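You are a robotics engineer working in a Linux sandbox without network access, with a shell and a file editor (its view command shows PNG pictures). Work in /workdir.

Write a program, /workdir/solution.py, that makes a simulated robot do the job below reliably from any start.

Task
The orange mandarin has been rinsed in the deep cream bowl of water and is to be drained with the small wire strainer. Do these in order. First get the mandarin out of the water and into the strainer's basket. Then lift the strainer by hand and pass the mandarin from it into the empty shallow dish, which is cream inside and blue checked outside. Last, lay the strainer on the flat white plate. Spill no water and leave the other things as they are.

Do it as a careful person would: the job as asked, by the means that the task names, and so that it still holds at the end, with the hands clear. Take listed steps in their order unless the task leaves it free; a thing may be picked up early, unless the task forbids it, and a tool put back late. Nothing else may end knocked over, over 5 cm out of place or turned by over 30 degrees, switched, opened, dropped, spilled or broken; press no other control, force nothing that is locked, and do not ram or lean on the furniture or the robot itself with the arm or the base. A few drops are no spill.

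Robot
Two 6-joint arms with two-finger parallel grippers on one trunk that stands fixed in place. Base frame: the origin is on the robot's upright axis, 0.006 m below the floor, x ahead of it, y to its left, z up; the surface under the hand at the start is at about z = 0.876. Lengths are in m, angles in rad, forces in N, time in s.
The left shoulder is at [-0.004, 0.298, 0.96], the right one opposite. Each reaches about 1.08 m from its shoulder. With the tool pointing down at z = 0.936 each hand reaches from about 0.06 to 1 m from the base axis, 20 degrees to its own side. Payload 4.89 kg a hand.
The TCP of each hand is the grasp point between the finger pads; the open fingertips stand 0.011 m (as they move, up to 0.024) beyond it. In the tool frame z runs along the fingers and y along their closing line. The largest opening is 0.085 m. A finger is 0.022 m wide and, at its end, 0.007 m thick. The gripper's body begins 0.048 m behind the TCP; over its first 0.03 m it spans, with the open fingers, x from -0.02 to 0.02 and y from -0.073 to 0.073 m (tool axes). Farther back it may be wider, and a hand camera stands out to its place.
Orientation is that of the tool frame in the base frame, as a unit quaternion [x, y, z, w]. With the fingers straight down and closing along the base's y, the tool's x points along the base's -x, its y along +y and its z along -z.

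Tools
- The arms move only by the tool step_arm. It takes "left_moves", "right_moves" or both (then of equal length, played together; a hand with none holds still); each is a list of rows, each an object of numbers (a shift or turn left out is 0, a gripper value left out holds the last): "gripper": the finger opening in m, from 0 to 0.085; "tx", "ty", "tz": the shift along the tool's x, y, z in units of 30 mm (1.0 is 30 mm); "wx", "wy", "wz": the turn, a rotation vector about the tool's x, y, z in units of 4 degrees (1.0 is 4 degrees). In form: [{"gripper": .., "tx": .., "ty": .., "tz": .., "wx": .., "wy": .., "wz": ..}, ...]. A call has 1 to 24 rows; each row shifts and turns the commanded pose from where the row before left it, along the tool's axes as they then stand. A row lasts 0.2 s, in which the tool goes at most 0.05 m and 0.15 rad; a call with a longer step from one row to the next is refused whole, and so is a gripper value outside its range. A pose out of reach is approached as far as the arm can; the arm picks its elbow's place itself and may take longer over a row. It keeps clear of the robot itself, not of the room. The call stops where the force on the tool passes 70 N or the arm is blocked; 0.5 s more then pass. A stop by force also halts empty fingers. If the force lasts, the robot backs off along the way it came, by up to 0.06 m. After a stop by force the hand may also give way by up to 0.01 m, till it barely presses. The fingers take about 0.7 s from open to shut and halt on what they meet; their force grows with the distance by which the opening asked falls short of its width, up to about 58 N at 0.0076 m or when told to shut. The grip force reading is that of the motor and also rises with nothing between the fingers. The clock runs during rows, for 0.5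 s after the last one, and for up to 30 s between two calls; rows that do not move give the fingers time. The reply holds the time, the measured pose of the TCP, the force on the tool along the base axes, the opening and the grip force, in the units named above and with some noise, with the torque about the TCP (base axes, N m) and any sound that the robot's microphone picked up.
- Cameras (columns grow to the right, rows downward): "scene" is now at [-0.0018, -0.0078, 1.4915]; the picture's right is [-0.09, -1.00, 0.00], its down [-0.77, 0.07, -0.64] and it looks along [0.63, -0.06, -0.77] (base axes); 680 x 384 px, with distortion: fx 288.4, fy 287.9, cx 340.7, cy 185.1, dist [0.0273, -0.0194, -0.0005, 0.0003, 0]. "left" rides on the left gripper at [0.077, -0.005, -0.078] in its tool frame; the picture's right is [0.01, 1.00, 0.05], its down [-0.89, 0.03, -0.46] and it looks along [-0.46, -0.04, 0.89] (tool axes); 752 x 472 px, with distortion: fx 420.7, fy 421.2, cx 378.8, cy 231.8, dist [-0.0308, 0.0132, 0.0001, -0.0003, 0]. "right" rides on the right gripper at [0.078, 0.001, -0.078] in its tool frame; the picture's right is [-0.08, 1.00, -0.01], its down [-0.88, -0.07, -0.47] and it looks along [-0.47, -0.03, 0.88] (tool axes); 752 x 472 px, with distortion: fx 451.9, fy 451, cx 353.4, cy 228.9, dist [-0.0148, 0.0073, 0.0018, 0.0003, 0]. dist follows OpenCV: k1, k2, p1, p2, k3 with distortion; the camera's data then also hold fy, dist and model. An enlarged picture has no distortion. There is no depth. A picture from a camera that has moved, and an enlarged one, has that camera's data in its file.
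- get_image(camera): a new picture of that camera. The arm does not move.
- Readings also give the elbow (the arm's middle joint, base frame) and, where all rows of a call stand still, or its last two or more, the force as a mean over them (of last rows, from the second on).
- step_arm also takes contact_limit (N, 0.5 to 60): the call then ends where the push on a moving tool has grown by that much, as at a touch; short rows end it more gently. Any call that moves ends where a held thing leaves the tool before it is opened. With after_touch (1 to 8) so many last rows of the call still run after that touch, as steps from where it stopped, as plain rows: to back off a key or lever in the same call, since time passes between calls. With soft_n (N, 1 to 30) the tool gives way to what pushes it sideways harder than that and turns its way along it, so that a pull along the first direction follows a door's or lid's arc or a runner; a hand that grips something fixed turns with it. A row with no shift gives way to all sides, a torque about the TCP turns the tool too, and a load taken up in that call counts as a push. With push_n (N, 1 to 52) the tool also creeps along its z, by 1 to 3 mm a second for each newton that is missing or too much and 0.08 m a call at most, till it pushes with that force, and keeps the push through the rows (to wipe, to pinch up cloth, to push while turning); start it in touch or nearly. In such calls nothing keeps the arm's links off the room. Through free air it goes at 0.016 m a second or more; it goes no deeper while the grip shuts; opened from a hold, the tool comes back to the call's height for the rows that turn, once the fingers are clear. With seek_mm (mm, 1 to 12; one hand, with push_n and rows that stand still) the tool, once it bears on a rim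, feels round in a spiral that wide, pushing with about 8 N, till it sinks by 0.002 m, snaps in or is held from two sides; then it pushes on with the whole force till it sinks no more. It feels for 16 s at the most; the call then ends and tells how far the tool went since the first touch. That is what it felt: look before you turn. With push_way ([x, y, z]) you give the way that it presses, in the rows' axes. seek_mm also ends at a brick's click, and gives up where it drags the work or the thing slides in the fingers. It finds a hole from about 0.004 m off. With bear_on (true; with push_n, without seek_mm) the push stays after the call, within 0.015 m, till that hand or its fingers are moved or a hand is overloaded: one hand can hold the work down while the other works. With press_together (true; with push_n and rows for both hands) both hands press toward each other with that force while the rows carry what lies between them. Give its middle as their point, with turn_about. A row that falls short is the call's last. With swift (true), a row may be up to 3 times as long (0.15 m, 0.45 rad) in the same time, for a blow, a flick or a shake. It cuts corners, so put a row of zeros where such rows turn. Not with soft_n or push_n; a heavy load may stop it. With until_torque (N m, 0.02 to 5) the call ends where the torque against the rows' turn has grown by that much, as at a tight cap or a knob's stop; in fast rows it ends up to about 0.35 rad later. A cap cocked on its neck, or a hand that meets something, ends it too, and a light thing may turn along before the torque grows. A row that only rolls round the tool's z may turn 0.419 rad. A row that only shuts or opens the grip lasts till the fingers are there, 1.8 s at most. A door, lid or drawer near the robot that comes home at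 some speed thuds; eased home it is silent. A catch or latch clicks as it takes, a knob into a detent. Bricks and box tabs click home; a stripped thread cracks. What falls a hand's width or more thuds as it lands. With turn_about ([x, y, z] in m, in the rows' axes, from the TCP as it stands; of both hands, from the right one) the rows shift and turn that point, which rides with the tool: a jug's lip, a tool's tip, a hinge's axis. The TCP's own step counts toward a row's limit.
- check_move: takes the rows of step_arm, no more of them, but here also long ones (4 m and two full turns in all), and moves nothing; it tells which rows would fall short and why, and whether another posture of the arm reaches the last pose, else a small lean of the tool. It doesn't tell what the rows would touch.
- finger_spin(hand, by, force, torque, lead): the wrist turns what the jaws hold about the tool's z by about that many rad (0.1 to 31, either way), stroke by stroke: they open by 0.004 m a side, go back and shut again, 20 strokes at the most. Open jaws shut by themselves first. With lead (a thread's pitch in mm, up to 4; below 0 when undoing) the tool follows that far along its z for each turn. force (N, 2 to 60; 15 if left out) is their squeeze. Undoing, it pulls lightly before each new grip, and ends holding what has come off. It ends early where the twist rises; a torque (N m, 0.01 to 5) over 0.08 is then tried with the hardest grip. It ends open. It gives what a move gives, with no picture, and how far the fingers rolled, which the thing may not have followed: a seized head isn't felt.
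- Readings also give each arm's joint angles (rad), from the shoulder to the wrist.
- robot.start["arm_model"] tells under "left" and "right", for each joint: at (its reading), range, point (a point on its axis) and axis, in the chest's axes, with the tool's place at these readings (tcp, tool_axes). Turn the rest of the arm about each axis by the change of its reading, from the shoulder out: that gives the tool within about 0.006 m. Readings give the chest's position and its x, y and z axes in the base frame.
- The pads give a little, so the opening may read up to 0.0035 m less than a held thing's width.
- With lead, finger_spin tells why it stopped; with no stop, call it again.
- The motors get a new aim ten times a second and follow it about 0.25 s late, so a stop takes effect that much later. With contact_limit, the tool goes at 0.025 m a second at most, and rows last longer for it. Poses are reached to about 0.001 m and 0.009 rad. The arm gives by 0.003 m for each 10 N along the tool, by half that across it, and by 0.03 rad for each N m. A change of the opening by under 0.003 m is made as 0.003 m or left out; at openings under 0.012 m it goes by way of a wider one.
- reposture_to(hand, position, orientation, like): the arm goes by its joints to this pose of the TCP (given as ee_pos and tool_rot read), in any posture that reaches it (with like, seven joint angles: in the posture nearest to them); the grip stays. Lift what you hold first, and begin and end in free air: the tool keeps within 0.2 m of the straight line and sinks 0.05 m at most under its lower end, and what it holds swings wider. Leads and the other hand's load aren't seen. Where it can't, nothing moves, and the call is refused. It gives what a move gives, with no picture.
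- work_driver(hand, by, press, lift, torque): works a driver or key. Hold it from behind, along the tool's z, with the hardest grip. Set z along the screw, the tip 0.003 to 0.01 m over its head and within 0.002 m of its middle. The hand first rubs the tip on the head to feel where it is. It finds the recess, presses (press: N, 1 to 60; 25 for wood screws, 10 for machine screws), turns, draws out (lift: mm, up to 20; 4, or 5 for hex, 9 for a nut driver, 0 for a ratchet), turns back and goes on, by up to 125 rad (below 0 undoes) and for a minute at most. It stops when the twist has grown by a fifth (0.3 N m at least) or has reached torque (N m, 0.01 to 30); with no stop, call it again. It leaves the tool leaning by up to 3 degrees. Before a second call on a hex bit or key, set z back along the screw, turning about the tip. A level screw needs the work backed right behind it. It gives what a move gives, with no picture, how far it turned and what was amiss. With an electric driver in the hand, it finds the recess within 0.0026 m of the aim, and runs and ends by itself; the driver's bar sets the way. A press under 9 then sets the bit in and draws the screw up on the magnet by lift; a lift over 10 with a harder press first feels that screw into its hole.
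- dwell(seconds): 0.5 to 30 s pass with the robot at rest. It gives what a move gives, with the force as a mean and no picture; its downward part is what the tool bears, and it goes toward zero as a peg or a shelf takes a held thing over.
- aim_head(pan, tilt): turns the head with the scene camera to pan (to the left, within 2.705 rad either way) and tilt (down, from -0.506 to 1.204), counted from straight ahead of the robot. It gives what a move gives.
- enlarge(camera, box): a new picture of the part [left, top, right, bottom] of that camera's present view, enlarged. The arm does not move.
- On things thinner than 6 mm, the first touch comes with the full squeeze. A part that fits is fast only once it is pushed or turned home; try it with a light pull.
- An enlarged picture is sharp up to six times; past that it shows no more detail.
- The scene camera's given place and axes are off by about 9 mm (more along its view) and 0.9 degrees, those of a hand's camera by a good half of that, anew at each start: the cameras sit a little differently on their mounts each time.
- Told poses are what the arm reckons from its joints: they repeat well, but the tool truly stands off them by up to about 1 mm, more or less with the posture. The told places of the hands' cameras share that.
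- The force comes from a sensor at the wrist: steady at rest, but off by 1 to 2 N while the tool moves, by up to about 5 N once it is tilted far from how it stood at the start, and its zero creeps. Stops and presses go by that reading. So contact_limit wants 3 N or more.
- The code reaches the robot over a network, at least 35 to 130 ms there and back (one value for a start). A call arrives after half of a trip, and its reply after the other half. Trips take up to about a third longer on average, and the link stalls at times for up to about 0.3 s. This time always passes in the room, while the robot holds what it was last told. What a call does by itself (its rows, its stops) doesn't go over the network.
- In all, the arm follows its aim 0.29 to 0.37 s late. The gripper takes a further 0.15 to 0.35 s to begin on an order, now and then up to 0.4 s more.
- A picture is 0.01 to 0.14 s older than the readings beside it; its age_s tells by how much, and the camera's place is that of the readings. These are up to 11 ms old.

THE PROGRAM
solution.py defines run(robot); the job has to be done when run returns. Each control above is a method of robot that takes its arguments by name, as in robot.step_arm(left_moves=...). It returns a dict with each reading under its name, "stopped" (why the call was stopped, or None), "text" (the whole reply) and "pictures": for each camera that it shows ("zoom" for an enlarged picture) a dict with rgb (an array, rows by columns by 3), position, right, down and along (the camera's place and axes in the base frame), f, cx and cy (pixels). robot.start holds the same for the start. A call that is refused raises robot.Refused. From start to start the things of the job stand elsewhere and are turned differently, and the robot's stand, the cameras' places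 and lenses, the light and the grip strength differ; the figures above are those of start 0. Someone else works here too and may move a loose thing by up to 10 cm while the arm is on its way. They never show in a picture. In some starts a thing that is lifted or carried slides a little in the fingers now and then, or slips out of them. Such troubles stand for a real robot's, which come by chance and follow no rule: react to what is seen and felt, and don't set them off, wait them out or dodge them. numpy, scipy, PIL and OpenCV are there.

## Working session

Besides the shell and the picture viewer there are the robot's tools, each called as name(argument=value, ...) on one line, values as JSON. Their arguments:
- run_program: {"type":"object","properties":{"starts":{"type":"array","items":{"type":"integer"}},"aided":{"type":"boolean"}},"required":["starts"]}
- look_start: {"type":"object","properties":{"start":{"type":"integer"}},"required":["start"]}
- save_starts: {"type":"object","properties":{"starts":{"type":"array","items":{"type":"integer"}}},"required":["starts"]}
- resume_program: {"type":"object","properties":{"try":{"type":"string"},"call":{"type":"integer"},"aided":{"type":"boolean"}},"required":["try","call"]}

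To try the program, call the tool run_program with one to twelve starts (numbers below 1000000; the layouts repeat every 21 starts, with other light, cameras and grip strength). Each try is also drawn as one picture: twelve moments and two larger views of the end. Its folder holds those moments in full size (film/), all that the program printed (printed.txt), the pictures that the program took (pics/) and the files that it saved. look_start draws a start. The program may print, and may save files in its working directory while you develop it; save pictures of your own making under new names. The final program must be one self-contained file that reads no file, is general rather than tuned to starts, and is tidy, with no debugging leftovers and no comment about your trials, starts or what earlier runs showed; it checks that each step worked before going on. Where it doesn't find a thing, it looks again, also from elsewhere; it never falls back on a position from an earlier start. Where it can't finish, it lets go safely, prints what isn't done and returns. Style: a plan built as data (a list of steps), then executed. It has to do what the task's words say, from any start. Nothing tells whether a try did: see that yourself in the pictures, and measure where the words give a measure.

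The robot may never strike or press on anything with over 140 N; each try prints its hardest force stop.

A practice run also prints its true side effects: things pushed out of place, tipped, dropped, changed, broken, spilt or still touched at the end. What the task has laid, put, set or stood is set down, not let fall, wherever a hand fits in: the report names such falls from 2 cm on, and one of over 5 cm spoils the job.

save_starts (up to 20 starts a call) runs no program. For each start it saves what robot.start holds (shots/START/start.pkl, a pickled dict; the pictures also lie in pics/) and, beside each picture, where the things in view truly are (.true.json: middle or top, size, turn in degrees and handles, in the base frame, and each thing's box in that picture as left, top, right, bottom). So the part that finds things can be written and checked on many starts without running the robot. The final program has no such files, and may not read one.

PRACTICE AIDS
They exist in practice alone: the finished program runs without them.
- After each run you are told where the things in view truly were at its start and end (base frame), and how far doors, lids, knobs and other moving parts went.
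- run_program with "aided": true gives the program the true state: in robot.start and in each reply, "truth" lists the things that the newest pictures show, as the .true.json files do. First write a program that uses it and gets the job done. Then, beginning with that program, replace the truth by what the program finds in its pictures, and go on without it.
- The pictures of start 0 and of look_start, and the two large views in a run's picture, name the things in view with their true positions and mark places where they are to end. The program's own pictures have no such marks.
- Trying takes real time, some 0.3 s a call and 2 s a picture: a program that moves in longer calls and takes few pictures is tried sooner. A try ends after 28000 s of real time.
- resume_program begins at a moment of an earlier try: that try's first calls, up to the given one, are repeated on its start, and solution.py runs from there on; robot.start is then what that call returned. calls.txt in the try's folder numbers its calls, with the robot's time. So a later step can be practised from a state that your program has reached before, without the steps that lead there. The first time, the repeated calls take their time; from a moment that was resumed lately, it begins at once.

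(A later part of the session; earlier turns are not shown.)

```bash
cd /workdir && cat > tools_view.py <<'E'
import pickle, json, numpy as np, cv2
from PIL import Image
def load(s):
    return pickle.load(open(f'shots/{s}/start.pkl','rb'))
def truth(s):
    T={}
    for c in ['scene','left','right']:
        for t in json.load(open(f'shots/{s}/pics/000_{c}.true.json'))['things']:
            T.setdefault((t['name'],tuple(t['centre'])),t)
    return list(T.values())
E
python3 -c "
from tools_view import *
for s in range(21):
    d=load(s)
    print(s,d['left_ee_pos'],d['right_ee_pos'],d['head pan, tilt'],d['chest position'],d['left_tool_rot'],d['right_tool_rot'])
    for t in sorted(truth(s),key=lambda t:t['name']):
        if 'moves' in t: continue
        print('   ',t['name'],t['centre'],t.get('size'),t.get('yaw'),t.get('tilt'),t.get('foot_top_z'),t.get('handles'))
for k in range(4):
    ims=[load(s)['pictures']['scene']['rgb'] for s in range(6*k,min(6*k+6,21))]
    while len(ims)<6: ims.append(ims[0]*0)
    Image.fromarray(np.vstack([np.hstack(ims[2*i:2*i+2]) for i in range(3)])).save(f'/tmp/m{k}.png')
"
```

```text
0 [0.3737, 0.1046, 1.2345] [0.5609, -0.3272, 1.1506] [-0.093, 0.883] [0.0001, -0.0001, 0.9598] [0.0, 1.0, 0.0, 0.0] [0.0, 1.0, 0.0, 0.0]
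    cereal bowl [0.522, 0.158, 0.91] [0.15, 0.148, 0.068] -112.0 0 [0.876, 0.944] None
    checked dish [0.45, 0.006, 0.891] [0.132, 0.129, 0.031] 119.0 0 [0.876, 0.907] None
    enamel mug [0.68, -0.111, 0.916] [0.118, 0.086, 0.08] -171.0 0 [0.876, 0.956] [[0.623, -0.12, 0.927]]
    enamel mug [0.669, 0.007, 0.916] [0.118, 0.086, 0.08] 168.0 0 [0.876, 0.956] [[0.614, 0.018, 0.927]]
    mandarin [0.522, 0.158, 0.907] [0.062, 0.062, 0.046] -112.0 0 [0.884, 0.93] None
    milk pan [0.773, -0.453, 0.924] [0.28, 0.141, 0.096] 85.0 0 [0.876, 0.972] [[0.777, -0.37, 0.95]]
    side plate [0.885, 0.234, 0.886] [0.19, 0.187, 0.02] -120.0 0 [0.876, 0.896] None
    sponge [0.639, -0.53, 0.892] None None None None None
    tea strainer [0.492, -0.244, 0.9] [0.184, 0.065, 0.047] 100.0 0 [0.876, 0.923] [[0.498, -0.284, 0.89]]
1 [0.5286, 0.1868, 1.1596] [0.5008, -0.2514, 1.1589] [0.106, 0.81] [-0.0001, 0.0, 0.96] [0.0, 1.0, 0.0, 0.0] [0.0, 1.0, 0.0, 0.0]
    cereal bowl [0.454, 0.226, 0.9] [0.15, 0.148, 0.068] -73.0 0 [0.866, 0.934] None
    checked dish [0.405, 0.035, 0.881] [0.132, 0.129, 0.031] 99.0 0 [0.866, 0.896] None
    enamel mug [0.672, 0.115, 0.906] [0.118, 0.086, 0.08] 134.0 0 [0.866, 0.946] [[0.632, 0.155, 0.917]]
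    enamel mug [0.705, -0.099, 0.906] [0.118, 0.086, 0.08] -125.0 0 [0.866, 0.946] [[0.672, -0.145, 0.917]]
    mandarin [0.454, 0.226, 0.897] [0.062, 0.062, 0.046] -73.0 0 [0.874, 0.92] None
    milk pan [0.69, -0.419, 0.911] [0.266, 0.134, 0.091] 30.0 1 [0.864, 0.959] [[0.756, -0.376, 0.936]]
    side plate [0.791, 0.32, 0.876] [0.19, 0.187, 0.02] 114.0 0 [0.866, 0.886] None
    sponge [0.645, -0.489, 0.883] None None None None None
    sugar bowl [0.796, 0.106, 0.897] [0.087, 0.087, 0.063] -133.0 0 [0.866, 0.929] None
    sugar bowl lid [0.796, 0.106, 0.94] [0.076, 0.076, 0.035] -133.0 0 [0.922, 0.957] [[0.796, 0.106, 0.953]]
    tea bag [0.637, 0.201, 0.869] None None None None None
    tea bag [0.641, 0.266, 0.869] None None None None None
    tea strainer [0.408, -0.219, 0.889] [0.184, 0.065, 0.047] 106.0 0 [0.866, 0.913] [[0.419, -0.258, 0.88]]
2 [0.4429, 0.1698, 1.2331] [0.5295, -0.1836, 1.1799] [0.232, 0.737] [0.0001, -0.0001, 0.96] [0.0, 1.0, 0.0, 0.0] [0.0, 1.0, 0.0, 0.0]
    cereal bowl [0.533, 0.228, 0.903] [0.15, 0.148, 0.068] -91.0 0 [0.869, 0.937] None
    checked dish [0.442, 0.05, 0.884] [0.132, 0.129, 0.031] 17.0 0 [0.869, 0.899] None
    enamel mug [0.671, 0.124, 0.909] [0.118, 0.086, 0.08] 163.0 0 [0.869, 0.949] [[0.617, 0.141, 0.92]]
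    enamel mug [0.788, -0.002, 0.909] [0.118, 0.086, 0.08] -148.0 0 [0.869, 0.949] [[0.74, -0.032, 0.92]]
    mandarin [0.533, 0.228, 0.9] [0.062, 0.062, 0.046] -91.0 0 [0.877, 0.923] None
    milk pan [0.798, -0.315, 0.916] [0.279, 0.141, 0.096] 38.0 2 [0.863, 0.969] [[0.862, -0.26, 0.94]]
    side plate [0.793, 0.434, 0.879] [0.19, 0.187, 0.02] -40.0 0 [0.869, 0.889] None
    sponge [0.711, -0.445, 0.906] None None None None None
    tea bag [0.697, 0.218, 0.872] None None None None None
    tea strainer [0.57, -0.173, 0.892] [0.184, 0.065, 0.047] 39.0 0 [0.869, 0.916] [[0.539, -0.199, 0.883]]
3 [0.4337, 0.1918, 1.2433] [0.5148, -0.3047, 1.1904] [0.255, 0.702] [-0.0, 0.0002, 0.9601] [0.001, 1.0, 0.0, 0.0] [0.0, 1.0, 0.001, 0.001]
    cereal bowl [0.457, 0.22, 0.909] [0.15, 0.148, 0.068] -83.0 0 [0.875, 0.943] None
    checked dish [0.5, -0.066, 0.89] [0.132, 0.129, 0.031] 22.0 0 [0.875, 0.906] None
    enamel mug [0.71, -0.06, 0.915] [0.118, 0.086, 0.08] -169.0 0 [0.875, 0.955] [[0.654, -0.071, 0.926]]
    enamel mug [0.664, 0.078, 0.915] [0.118, 0.086, 0.08] 143.0 0 [0.875, 0.955] [[0.619, 0.113, 0.926]]
    mandarin [0.457, 0.22, 0.906] [0.062, 0.062, 0.046] -83.0 0 [0.883, 0.929] None
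    milk pan [0.796, -0.359, 0.924] [0.286, 0.144, 0.098] 46.0 0 [0.875, 0.973] [[0.853, -0.296, 0.951]]
    side plate [0.676, 0.406, 0.885] [0.19, 0.187, 0.02] 159.0 0 [0.875, 0.895] None
    sponge [0.61, -0.455, 0.891] None None None None None
    tea bag [0.642, 0.181, 0.878] None None None None None
    tea bag [0.646, 0.246, 0.878] None None None None None
    tea strainer [0.532, -0.269, 0.899] [0.184, 0.065, 0.047] -171.0 0 [0.875, 0.922] [[0.572, -0.262, 0.889]]
4 [0.5087, 0.2366, 1.1813] [0.5076, -0.2367, 1.1829] [-0.056, 0.747] [-0.0001, -0.0001, 0.9601] [-0.001, 1.0, 0.0, 0.0] [0.0, 1.0, 0.0, 0.0]
    cereal bowl [0.493, 0.228, 0.903] [0.15, 0.148, 0.068] -97.0 0 [0.869, 0.937] None
    checked dish [0.415, 0.047, 0.885] [0.132, 0.129, 0.031] 176.0 0 [0.869, 0.9] None
    enamel mug [0.679, 0.134, 0.909] [0.118, 0.086, 0.08] -174.0 0 [0.869, 0.949] [[0.622, 0.128, 0.92]]
    enamel mug [0.671, -0.027, 0.909] [0.118, 0.086, 0.08] -131.0 0 [0.869, 0.949] [[0.633, -0.07, 0.92]]
    mandarin [0.493, 0.228, 0.9] [0.062, 0.062, 0.046] -97.0 0 [0.877, 0.923] None
    milk pan [0.735, -0.305, 0.916] [0.274, 0.138, 0.094] 133.0 0 [0.869, 0.963] [[0.678, -0.248, 0.942]]
    side plate [0.781, 0.357, 0.879] [0.19, 0.187, 0.02] 150.0 0 [0.869, 0.889] None
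    sponge [0.647, -0.431, 0.886] None None None None None
    tea bag [0.644, 0.226, 0.872] None None None None None
    tea bag [0.645, 0.291, 0.872] None None None None None
    tea strainer [0.455, -0.2, 0.893] [0.184, 0.065, 0.047] 156.0 0 [0.869, 0.917] [[0.492, -0.216, 0.883]]
5 [0.584, 0.2667, 1.1741] [0.523, -0.2008, 1.1965] [0.113, 0.712] [0.0, 0.0001, 0.96] [-0.001, 1.0, 0.0, 0.0] [0.0, 1.0, 0.0, 0.0]
    cereal bowl [0.457, 0.229, 0.909] [0.15, 0.148, 0.068] -90.0 0 [0.875, 0.943] None
    checked dish [0.43, 0.038, 0.89] [0.132, 0.129, 0.031] -72.0 0 [0.875, 0.905] None
    enamel mug [0.668, 0.147, 0.915] [0.118, 0.086, 0.08] 153.0 0 [0.875, 0.955] [[0.617, 0.172, 0.926]]
    enamel mug [0.651, -0.013, 0.915] [0.118, 0.086, 0.08] -170.0 0 [0.875, 0.955] [[0.595, -0.023, 0.926]]
    lid [0.961, 0.204, 0.99] [0.088, 0.088, 0.019] -106.0 0 [0.98, 1.0] None
    mandarin [0.457, 0.228, 0.906] [0.062, 0.062, 0.046] -90.0 0 [0.883, 0.929] None
    salt shaker [0.717, 0.605, 0.921] [0.044, 0.044, 0.093] -61.0 0 [0.875, 0.968] None
    side plate [0.786, 0.272, 0.885] [0.19, 0.187, 0.02] -80.0 0 [0.875, 0.895] None
    sponge [0.72, -0.442, 0.891] None None None None None
    still water bottle [0.975, 0.332, 0.981] [0.064, 0.064, 0.213] -115.0 0 [0.875, 1.088] None
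    sugar bowl [0.865, 0.063, 0.905] [0.083, 0.083, 0.06] -83.0 0 [0.875, 0.935] None
    sugar bowl lid [0.865, 0.063, 0.946] [0.073, 0.073, 0.033] -83.0 0 [0.929, 0.962] [[0.865, 0.063, 0.958]]
    tea bag [0.644, 0.285, 0.878] None None None None None
    tea bag [0.647, 0.22, 0.878] None None None None None
    tea strainer [0.455, -0.231, 0.898] [0.184, 0.065, 0.047] 153.0 0 [0.875, 0.922] [[0.491, -0.249, 0.889]]
6 [0.4713, 0.0549, 1.1698] [0.5454, -0.3529, 1.1739] [-0.283, 0.946] [-0.0001, 0.0, 0.96] [-0.001, 1.0, -0.001, 0.001] [0.0, 1.0, 0.0, 0.0]
    cereal bowl [0.489, 0.149, 0.895] [0.15, 0.148, 0.068] -94.0 0 [0.861, 0.929] None
    checked dish [0.396, -0.112, 0.877] [0.132, 0.129, 0.031] -91.0 0 [0.861, 0.892] None
    enamel mug [0.637, -0.017, 0.901] [0.118, 0.086, 0.08] 172.0 0 [0.861, 0.941] [[0.581, -0.009, 0.912]]
    enamel mug [0.681, -0.127, 0.901] [0.118, 0.086, 0.08] -172.0 0 [0.861, 0.941] [[0.624, -0.134, 0.912]]
    kettle lid [0.825, -0.268, 0.974] [0.08, 0.08, 0.03] 131.0 0 [0.959, 0.989] [[0.825, -0.268, 0.986]]
    mandarin [0.489, 0.149, 0.892] [0.062, 0.062, 0.046] -94.0 0 [0.869, 0.915] None
    milk pan [0.691, -0.408, 0.91] [0.287, 0.145, 0.098] 90.0 0 [0.861, 0.96] [[0.687, -0.323, 0.937]]
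    side plate [0.818, 0.19, 0.871] [0.19, 0.187, 0.02] -69.0 0 [0.861, 0.881] None
    sponge [0.597, -0.511, 0.88] None None None None None
    stove kettle [0.834, -0.278, 0.953] [0.19, 0.163, 0.183] 131.0 0 [0.861, 1.045] [[0.825, -0.268, 1.034]]
    tea bag [0.641, 0.122, 0.864] None None None None None
    tea bag [0.651, 0.186, 0.864] None None None None None
    tea strainer [0.431, -0.289, 0.885] [0.184, 0.065, 0.047] 174.0 0 [0.861, 0.909] [[0.471, -0.294, 0.875]]
7 [0.6155, 0.3792, 1.1652] [0.4595, -0.1168, 1.1974] [0.187, 0.808] [0.0002, -0.0, 0.9603] [0.0, 1.0, 0.0, 0.0] [-0.001, 1.0, 0.0, 0.0]
    cereal bowl [0.434, 0.284, 0.908] [0.15, 0.148, 0.068] -96.0 0 [0.874, 0.942] None
    checked dish [0.386, 0.007, 0.89] [0.132, 0.129, 0.031] -87.0 0 [0.874, 0.905] None
    enamel mug [0.61, 0.164, 0.914] [0.118, 0.086, 0.08] 155.0 0 [0.874, 0.954] [[0.558, 0.188, 0.925]]
    enamel mug [0.729, 0.018, 0.914] [0.118, 0.086, 0.08] -178.0 0 [0.874, 0.954] [[0.672, 0.016, 0.925]]
    lid [0.972, 0.344, 1.084] [0.032, 0.032, 0.013] -80.0 0 [1.078, 1.091] None
    lid [0.966, 0.238, 0.973] [0.075, 0.075, 0.017] -79.0 0 [0.965, 0.982] None
    mandarin [0.434, 0.284, 0.905] [0.062, 0.062, 0.046] -96.0 0 [0.882, 0.928] None
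    salt shaker [0.733, 0.641, 0.918] [0.041, 0.041, 0.087] -117.0 0 [0.874, 0.962] None
    side plate [0.69, 0.476, 0.884] [0.19, 0.187, 0.02] 162.0 0 [0.874, 0.894] None
    still water bottle [0.972, 0.344, 0.981] [0.064, 0.064, 0.213] -80.0 0 [0.874, 1.087] None
    sugar bowl [0.858, 0.175, 0.907] [0.089, 0.089, 0.065] -83.0 0 [0.874, 0.939] None
    sugar bowl lid [0.858, 0.175, 0.95] [0.078, 0.078, 0.036] -83.0 0 [0.932, 0.968] [[0.858, 0.175, 0.964]]
    tea bag [0.619, 0.319, 0.878] None None None None None
    tea bag [0.62, 0.254, 0.878] None None None None None
    tea strainer [0.547, -0.17, 0.898] [0.184, 0.065, 0.047] 116.0 0 [0.874, 0.922] [[0.565, -0.206, 0.888]]
8 [0.5825, 0.3516, 1.1399] [0.5387, -0.1546, 1.1597] [0.105, 0.73] [-0.0001, 0.0001, 0.9599] [0.001, 1.0, 0.0, 0.001] [0.0, 1.0, 0.0, 0.0]
    cereal bowl [0.472, 0.24, 0.907] [0.15, 0.148, 0.068] -95.0 0 [0.873, 0.941] None
    checked dish [0.462, 0.035, 0.888] [0.132, 0.129, 0.031] 101.0 0 [0.873, 0.904] None
    enamel mug [0.681, -0.038, 0.913] [0.118, 0.086, 0.08] -145.0 0 [0.873, 0.953] [[0.634, -0.071, 0.924]]
    enamel mug [0.667, 0.073, 0.913] [0.118, 0.086, 0.08] -145.0 0 [0.873, 0.953] [[0.62, 0.04, 0.924]]
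    kettle lid [0.864, -0.092, 0.986] [0.08, 0.08, 0.03] 143.0 0 [0.971, 1.001] [[0.864, -0.092, 0.998]]
    lid [0.971, 0.327, 1.083] [0.032, 0.032, 0.013] -127.0 0 [1.077, 1.09] None
    mandarin [0.472, 0.24, 0.904] [0.062, 0.062, 0.046] -95.0 0 [0.881, 0.927] None
    milk pan [0.769, -0.294, 0.921] [0.279, 0.14, 0.095] 104.0 0 [0.873, 0.968] [[0.745, -0.214, 0.947]]
    salt shaker [0.726, 0.651, 0.92] [0.045, 0.045, 0.095] -81.0 0 [0.873, 0.968] None
    side plate [0.762, 0.51, 0.883] [0.19, 0.187, 0.02] 62.0 0 [0.873, 0.893] None
    stove kettle [0.875, -0.1, 0.965] [0.19, 0.163, 0.183] 143.0 0 [0.873, 1.057] [[0.864, -0.092, 1.046]]
    sugar bowl [0.806, 0.145, 0.903] [0.083, 0.083, 0.06] -98.0 0 [0.873, 0.933] None
    sugar bowl lid [0.806, 0.145, 0.944] [0.073, 0.073, 0.033] -98.0 0 [0.927, 0.96] [[0.806, 0.145, 0.956]]
    tea bag [0.627, 0.299, 0.876] None None None None None
    tea bag [0.629, 0.234, 0.876] None None None None None
    tea strainer [0.546, -0.201, 0.897] [0.184, 0.065, 0.047] 76.0 0 [0.873, 0.92] [[0.537, -0.24, 0.887]]
9 [0.6095, 0.2776, 1.1462] [0.5446, -0.1352, 1.1528] [0.426, 0.916] [0.0002, -0.0, 0.96] [0.0, 1.0, 0.0, 0.0] [0.001, 1.0, 0.001, 0.0]
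    cereal bowl [0.503, 0.207, 0.897] [0.15, 0.148, 0.068] -90.0 0 [0.863, 0.931] None
    checked dish [0.428, 0.059, 0.879] [0.132, 0.129, 0.031] -82.0 0 [0.863, 0.894] None
    enamel mug [0.703, 0.138, 0.903] [0.118, 0.086, 0.08] -174.0 0 [0.863, 0.943] [[0.647, 0.132, 0.914]]
    enamel mug [0.686, -0.038, 0.903] [0.118, 0.086, 0.08] -110.0 0 [0.863, 0.943] [[0.666, -0.091, 0.914]]
    kettle lid [0.913, -0.128, 0.976] [0.08, 0.08, 0.03] 75.0 0 [0.961, 0.991] [[0.913, -0.128, 0.988]]
    lid [0.968, 0.18, 0.972] [0.082, 0.082, 0.018] -89.0 0 [0.963, 0.981] None
    lid [1.01, 0.33, 1.073] [0.032, 0.032, 0.013] -86.0 0 [1.067, 1.08] None
    mandarin [0.503, 0.207, 0.895] [0.062, 0.062, 0.046] -90.0 0 [0.871, 0.918] None
    side plate [0.81, 0.47, 0.873] [0.19, 0.187, 0.02] 75.0 0 [0.863, 0.883] None
    stove kettle [0.909, -0.141, 0.955] [0.19, 0.163, 0.183] 75.0 0 [0.863, 1.047] [[0.913, -0.128, 1.037]]
    sugar bowl [0.85, 0.082, 0.896] [0.09, 0.09, 0.065] -77.0 0 [0.863, 0.929] None
    sugar bowl lid [0.85, 0.082, 0.94] [0.079, 0.079, 0.036] -77.0 0 [0.922, 0.958] [[0.85, 0.082, 0.954]]
    tea bag [0.66, 0.283, 0.867] None None None None None
    tea bag [0.662, 0.218, 0.867] None None None None None
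    tea strainer [0.52, -0.113, 0.887] [0.184, 0.065, 0.047] 138.0 0 [0.863, 0.911] [[0.549, -0.14, 0.878]]
10 [0.4955, 0.2622, 1.1981] [0.5075, -0.2379, 1.2287] [-0.141, 0.951] [0.0001, 0.0001, 0.9599] [0.001, 1.0, 0.0, 0.0] [0.001, 1.0, 0.0, 0.0]
    cereal bowl [0.508, 0.229, 0.912] [0.15, 0.148, 0.068] -98.0 0 [0.878, 0.946] None
    checked dish [0.439, 0.044, 0.894] [0.132, 0.129, 0.031] 40.0 0 [0.878, 0.909] None
    enamel mug [0.764, 0.156, 0.918] [0.118, 0.086, 0.08] -158.0 0 [0.878, 0.958] [[0.711, 0.135, 0.929]]
    mandarin [0.508, 0.229, 0.91] [0.062, 0.062, 0.046] -98.0 0 [0.886, 0.933] None
    milk pan [0.806, -0.284, 0.925] [0.27, 0.136, 0.092] 68.0 0 [0.878, 0.971] [[0.833, -0.209, 0.95]]
    side plate [0.845, 0.327, 0.888] [0.19, 0.187, 0.02] 79.0 0 [0.878, 0.898] None
    sponge [0.72, -0.425, 0.896] None None None None None
    tea bag [0.683, 0.238, 0.882] None None None None None
    tea bag [0.684, 0.303, 0.882] None None None None None
    tea strainer [0.579, -0.146, 0.902] [0.184, 0.065, 0.047] 75.0 0 [0.878, 0.926] [[0.569, -0.185, 0.893]]
11 [0.5318, 0.1773, 1.1438] [0.5244, -0.1986, 1.1628] [0.007, 0.792] [0.0001, -0.0001, 0.9601] [0.0, 1.0, 0.0, 0.0] [0.0, 1.0, 0.0, 0.0]
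    cereal bowl [0.583, 0.182, 0.897] [0.15, 0.148, 0.068] -77.0 0 [0.863, 0.931] None
    checked dish [0.506, 0.024, 0.878] [0.132, 0.129, 0.031] 87.0 0 [0.863, 0.894] None
    enamel mug [0.708, 0.047, 0.903] [0.118, 0.086, 0.08] 141.0 0 [0.863, 0.943] [[0.664, 0.082, 0.914]]
    enamel mug [0.723, -0.128, 0.903] [0.118, 0.086, 0.08] -140.0 0 [0.863, 0.943] [[0.679, -0.165, 0.914]]
    kettle lid [0.923, -0.22, 0.976] [0.08, 0.08, 0.03] 153.0 0 [0.961, 0.991] [[0.923, -0.22, 0.988]]
    mandarin [0.583, 0.182, 0.894] [0.062, 0.062, 0.046] -77.0 0 [0.871, 0.917] None
    side plate [0.892, 0.24, 0.873] [0.19, 0.187, 0.02] -37.0 0 [0.863, 0.883] None
    sugar bowl lid [0.886, 0.016, 0.937] [0.076, 0.076, 0.035] -108.0 0 [0.919, 0.954] [[0.886, 0.016, 0.95]]
    tea bag [0.728, 0.157, 0.866] None None None None None
    tea bag [0.735, 0.221, 0.866] None None None None None
    tea strainer [0.512, -0.178, 0.887] [0.184, 0.065, 0.047] -77.0 0 [0.863, 0.91] [[0.503, -0.139, 0.877]]
12 [0.5015, 0.25, 1.1408] [0.5011, -0.251, 1.1436] [0.157, 0.737] [0.0, -0.0001, 0.96] [-0.001, 1.0, -0.001, 0.001] [0.0, 1.0, 0.0, 0.0]
    cereal bowl [0.509, 0.208, 0.904] [0.15, 0.148, 0.068] -71.0 0 [0.87, 0.938] None
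    checked dish [0.549, -0.004, 0.885] [0.132, 0.129, 0.031] 22.0 0 [0.87, 0.901] None
    enamel mug [0.668, 0.099, 0.91] [0.118, 0.086, 0.08] -149.0 0 [0.87, 0.95] [[0.62, 0.07, 0.921]]
    enamel mug [0.728, -0.075, 0.91] [0.118, 0.086, 0.08] -153.0 0 [0.87, 0.95] [[0.677, -0.1, 0.921]]
    mandarin [0.509, 0.208, 0.901] [0.062, 0.062, 0.046] -71.0 0 [0.878, 0.924] None
    milk pan [0.795, -0.301, 0.919] [0.285, 0.143, 0.097] 119.0 0 [0.87, 0.968] [[0.751, -0.229, 0.946]]
    side plate [0.732, 0.47, 0.88] [0.19, 0.187, 0.02] 75.0 0 [0.87, 0.89] None
    sponge [0.73, -0.451, 0.886] None None None None None
    tea bag [0.668, 0.277, 0.873] None None None None None
    tea bag [0.669, 0.212, 0.873] None None None None None
    tea strainer [0.511, -0.236, 0.894] [0.184, 0.065, 0.047] 136.0 0 [0.87, 0.917] [[0.54, -0.264, 0.884]]
13 [0.5928, 0.3646, 1.1393] [0.5286, -0.1865, 1.1769] [0.251, 0.922] [0.0002, 0.0001, 0.96] [-0.001, 1.0, 0.0, 0.0] [0.001, 1.0, 0.0, 0.0]
    cereal bowl [0.469, 0.233, 0.9] [0.15, 0.148, 0.068] -95.0 0 [0.866, 0.934] None
    checked dish [0.406, 0.056, 0.882] [0.132, 0.129, 0.031] -28.0 0 [0.866, 0.897] None
    enamel mug [0.684, 0.128, 0.906] [0.118, 0.086, 0.08] 109.0 0 [0.866, 0.946] [[0.665, 0.182, 0.917]]
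    enamel mug [0.763, -0.006, 0.906] [0.118, 0.086, 0.08] 171.0 0 [0.866, 0.946] [[0.707, 0.003, 0.917]]
    kitchen timer [0.709, 0.659, 0.884] [0.062, 0.062, 0.034] -117.0 0 [0.866, 0.901] None
    mandarin [0.469, 0.233, 0.898] [0.062, 0.062, 0.046] -95.0 0 [0.874, 0.921] None
    milk pan [0.745, -0.374, 0.915] [0.283, 0.143, 0.097] 65.0 1 [0.865, 0.965] [[0.777, -0.296, 0.941]]
    salt shaker [0.807, 0.596, 0.912] [0.039, 0.039, 0.09] -80.0 0 [0.866, 0.957] None
    side plate [0.725, 0.412, 0.876] [0.19, 0.187, 0.02] -74.0 0 [0.866, 0.886] None
    sponge [0.658, -0.449, 0.883] None None None None None
    sugar bowl lid [0.855, 0.119, 0.943] [0.079, 0.079, 0.036] -120.0 0 [0.925, 0.962] [[0.855, 0.119, 0.957]]
    tea bag [0.656, 0.281, 0.87] None None None None None
    tea bag [0.652, 0.216, 0.87] None None None None None
    tea strainer [0.511, -0.107, 0.89] [0.184, 0.065, 0.047] 35.0 0 [0.866, 0.914] [[0.478, -0.13, 0.881]]
14 [0.3877, 0.0187, 1.2075] [0.5661, -0.3572, 1.1698] [-0.016, 0.789] [0.0, 0.0001, 0.9597] [0.0, 1.0, 0.0, 0.0] [0.0, 1.0, 0.0, 0.0]
    cereal bowl [0.517, 0.094, 0.897] [0.15, 0.148, 0.068] -85.0 0 [0.863, 0.931] None
    checked dish [0.484, -0.102, 0.878] [0.132, 0.129, 0.031] -58.0 0 [0.863, 0.894] None
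    enamel mug [0.682, -0.217, 0.903] [0.118, 0.086, 0.08] 173.0 0 [0.863, 0.943] [[0.625, -0.21, 0.914]]
    kettle lid [0.882, -0.288, 0.976] [0.08, 0.08, 0.03] 149.0 0 [0.961, 0.991] [[0.882, -0.288, 0.988]]
    mandarin [0.517, 0.094, 0.894] [0.062, 0.062, 0.046] -85.0 0 [0.871, 0.917] None
    milk pan [0.73, -0.453, 0.909] [0.267, 0.135, 0.091] 98.0 0 [0.863, 0.955] [[0.715, -0.375, 0.934]]
    side plate [0.858, 0.235, 0.873] [0.19, 0.187, 0.02] 83.0 0 [0.863, 0.883] None
    sponge [0.628, -0.592, 0.879] None None None None None
    stove kettle [0.893, -0.296, 0.955] [0.19, 0.163, 0.183] 149.0 0 [0.863, 1.047] [[0.882, -0.288, 1.036]]
    tea bag [0.671, 0.071, 0.866] None None None None None
    tea strainer [0.448, -0.359, 0.887] [0.184, 0.065, 0.047] 36.0 0 [0.863, 0.91] [[0.416, -0.383, 0.877]]
15 [0.5597, 0.3406, 1.206] [0.5126, -0.2819, 1.206] [0.127, 0.962] [0.0001, -0.0, 0.96] [0.0, 1.0, 0.001, -0.001] [0.0, 1.0, 0.0, 0.0]
    cereal bowl [0.423, 0.235, 0.909] [0.15, 0.148, 0.068] -96.0 0 [0.875, 0.943] None
    checked dish [0.406, 0.08, 0.89] [0.132, 0.129, 0.031] 94.0 0 [0.875, 0.906] None
    enamel mug [0.669, 0.166, 0.915] [0.118, 0.086, 0.08] 113.0 0 [0.875, 0.955] [[0.647, 0.218, 0.926]]
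    enamel mug [0.612, -0.023, 0.915] [0.118, 0.086, 0.08] -112.0 0 [0.875, 0.955] [[0.591, -0.076, 0.926]]
    lid [0.937, 0.364, 1.085] [0.032, 0.032, 0.013] -54.0 0 [1.078, 1.091] None
    mandarin [0.423, 0.235, 0.906] [0.062, 0.062, 0.046] -96.0 0 [0.883, 0.929] None
    milk pan [0.824, -0.3, 0.924] [0.286, 0.144, 0.098] 105.0 0 [0.875, 0.973] [[0.799, -0.219, 0.951]]
    side plate [0.669, 0.467, 0.885] [0.19, 0.187, 0.02] 7.0 0 [0.875, 0.895] None
    sponge [0.677, -0.415, 0.891] None None None None None
    still water bottle [0.937, 0.364, 0.981] [0.064, 0.064, 0.213] -54.0 0 [0.875, 1.088] None
    sugar bowl [0.807, 0.122, 0.91] [0.096, 0.096, 0.07] -56.0 0 [0.875, 0.945] None
    sugar bowl lid [0.807, 0.122, 0.957] [0.084, 0.084, 0.039] -56.0 0 [0.937, 0.976] [[0.807, 0.122, 0.972]]
    tea bag [0.601, 0.311, 0.878] None None None None None
    tea bag [0.604, 0.246, 0.878] None None None None None
    tea strainer [0.448, -0.123, 0.899] [0.184, 0.065, 0.047] -93.0 0 [0.875, 0.922] [[0.45, -0.083, 0.889]]
16 [0.5238, 0.2005, 1.1571] [0.5677, -0.2825, 1.1728] [-0.136, 0.677] [0.0001, -0.0002, 0.9599] [0.0, 1.0, 0.0, 0.0] [0.0, 1.0, 0.0, 0.001]
    cereal bowl [0.494, 0.267, 0.898] [0.15, 0.148, 0.068] -77.0 0 [0.864, 0.932] None
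    checked dish [0.565, 0.003, 0.879] [0.132, 0.129, 0.031] 162.0 0 [0.864, 0.894] None
    enamel mug [0.738, 0.095, 0.904] [0.118, 0.086, 0.08] -147.0 0 [0.864, 0.944] [[0.69, 0.064, 0.914]]
    enamel mug [0.711, -0.04, 0.904] [0.118, 0.086, 0.08] -85.0 0 [0.864, 0.944] [[0.716, -0.097, 0.914]]
    mandarin [0.494, 0.267, 0.895] [0.062, 0.062, 0.046] -77.0 0 [0.872, 0.918] None
    milk pan [0.854, -0.265, 0.91] [0.273, 0.137, 0.093] 69.0 0 [0.862, 0.958] [[0.88, -0.188, 0.935]]
    side plate [0.808, 0.325, 0.874] [0.19, 0.187, 0.02] -88.0 0 [0.864, 0.884] None
    sponge [0.748, -0.359, 0.88] None None None None None
    sugar bowl [0.874, 0.154, 0.896] [0.088, 0.088, 0.064] -108.0 0 [0.864, 0.928] None
    sugar bowl lid [0.874, 0.154, 0.939] [0.077, 0.077, 0.036] -108.0 0 [0.921, 0.957] [[0.874, 0.154, 0.952]]
    tea bag [0.681, 0.24, 0.867] None None None None None
    tea bag [0.678, 0.305, 0.867] None None None None None
    tea strainer [0.566, -0.207, 0.887] [0.184, 0.065, 0.047] 128.0 0 [0.864, 0.911] [[0.591, -0.238, 0.878]]
17 [0.4682, 0.0728, 1.1537] [0.4255, -0.365, 1.2041] [-0.157, 0.798] [0.0002, 0.0001, 0.96] [0.001, 1.0, 0.0, 0.0] [0.0, 1.0, -0.001, 0.0]
    cereal bowl [0.458, 0.098, 0.895] [0.15, 0.148, 0.068] -84.0 0 [0.861, 0.929] None
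    checked dish [0.423, -0.082, 0.876] [0.132, 0.129, 0.031] -21.0 0 [0.861, 0.891] None
    enamel mug [0.606, -0.064, 0.901] [0.118, 0.086, 0.08] -154.0 0 [0.861, 0.941] [[0.555, -0.088, 0.912]]
    enamel mug [0.603, -0.197, 0.901] [0.118, 0.086, 0.08] 177.0 0 [0.861, 0.941] [[0.547, -0.194, 0.912]]
    mandarin [0.458, 0.098, 0.892] [0.062, 0.062, 0.046] -84.0 0 [0.869, 0.915] None
    side plate [0.8, 0.267, 0.871] [0.19, 0.187, 0.02] -61.0 0 [0.861, 0.881] None
    sponge [0.586, -0.609, 0.877] None None None None None
    tea bag [0.648, 0.054, 0.864] None None None None None
    tea bag [0.658, 0.118, 0.864] None None None None None
    tea strainer [0.507, -0.33, 0.884] [0.184, 0.065, 0.047] 169.0 0 [0.861, 0.908] [[0.547, -0.338, 0.875]]
18 [0.4942, 0.2649, 1.1618] [0.4569, -0.1264, 1.2004] [-0.08, 0.935] [0.0001, 0.0, 0.96] [0.001, 1.0, 0.0, 0.002] [0.0, 1.0, 0.0, 0.0]
    cereal bowl [0.466, 0.254, 0.906] [0.15, 0.148, 0.068] -93.0 0 [0.872, 0.94] None
    checked dish [0.521, 0.063, 0.887] [0.132, 0.129, 0.031] -77.0 0 [0.872, 0.902] None
    enamel mug [0.665, 0.125, 0.912] [0.118, 0.086, 0.08] -166.0 0 [0.872, 0.952] [[0.609, 0.111, 0.923]]
    enamel mug [0.72, -0.024, 0.912] [0.118, 0.086, 0.08] -124.0 0 [0.872, 0.952] [[0.688, -0.071, 0.923]]
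    mandarin [0.466, 0.254, 0.903] [0.062, 0.062, 0.046] -93.0 0 [0.88, 0.926] None
    side plate [0.784, 0.353, 0.882] [0.19, 0.187, 0.02] -100.0 0 [0.872, 0.892] None
    tea bag [0.647, 0.3, 0.875] None None None None None
    tea bag [0.651, 0.235, 0.875] None None None None None
    tea strainer [0.501, -0.156, 0.895] [0.184, 0.065, 0.047] 96.0 0 [0.872, 0.919] [[0.505, -0.196, 0.886]]
19 [0.4937, 0.2657, 1.2041] [0.4491, -0.1531, 1.233] [0.271, 0.911] [-0.0001, 0.0, 0.9599] [0.0, 1.0, 0.0, 0.0] [0.001, 1.0, 0.0, 0.0]
    cereal bowl [0.449, 0.269, 0.906] [0.15, 0.148, 0.068] -102.0 0 [0.872, 0.94] None
    checked dish [0.454, 0.067, 0.887] [0.132, 0.129, 0.031] 17.0 0 [0.872, 0.903] None
    enamel mug [0.662, 0.157, 0.912] [0.118, 0.086, 0.08] 180.0 0 [0.872, 0.952] [[0.605, 0.158, 0.923]]
    mandarin [0.449, 0.269, 0.903] [0.062, 0.062, 0.046] -102.0 0 [0.88, 0.926] None
    side plate [0.726, 0.503, 0.882] [0.19, 0.187, 0.02] -174.0 0 [0.872, 0.892] None
    sugar bowl [0.788, 0.126, 0.903] [0.085, 0.085, 0.062] -45.0 0 [0.872, 0.934] None
    sugar bowl lid [0.788, 0.126, 0.944] [0.074, 0.074, 0.034] -45.0 0 [0.927, 0.961] [[0.788, 0.126, 0.957]]
    tea bag [0.613, 0.237, 0.875] None None None None None
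    tea bag [0.613, 0.302, 0.875] None None None None None
    tea strainer [0.381, -0.136, 0.896] [0.184, 0.065, 0.047] 74.0 0 [0.872, 0.919] [[0.37, -0.174, 0.886]]
20 [0.4517, 0.1438, 1.2345] [0.4735, -0.3006, 1.1972] [0.117, 0.894] [-0.0, -0.0002, 0.9601] [0.0, 1.0, 0.0, 0.0] [-0.001, 1.0, -0.001, 0.0]
    cereal bowl [0.492, 0.194, 0.903] [0.15, 0.148, 0.068] -107.0 0 [0.869, 0.937] None
    checked dish [0.526, -0.021, 0.884] [0.132, 0.129, 0.031] -153.0 0 [0.869, 0.899] None
    enamel mug [0.654, -0.076, 0.909] [0.118, 0.086, 0.08] -144.0 0 [0.869, 0.949] [[0.608, -0.109, 0.92]]
    mandarin [0.492, 0.194, 0.9] [0.062, 0.062, 0.046] -107.0 0 [0.877, 0.923] None
    milk pan [0.677, -0.396, 0.917] [0.279, 0.141, 0.095] 48.0 1 [0.868, 0.966] [[0.729, -0.332, 0.943]]
    side plate [0.824, 0.281, 0.879] [0.19, 0.187, 0.02] 50.0 0 [0.869, 0.889] None
    sponge [0.655, -0.452, 0.885] None None None None None
    tea bag [0.668, 0.168, 0.872] None None None None None
    tea bag [0.674, 0.233, 0.872] None None None None None
    tea strainer [0.431, -0.297, 0.892] [0.184, 0.065, 0.047] 45.0 0 [0.869, 0.916] [[0.403, -0.325, 0.883]]
```

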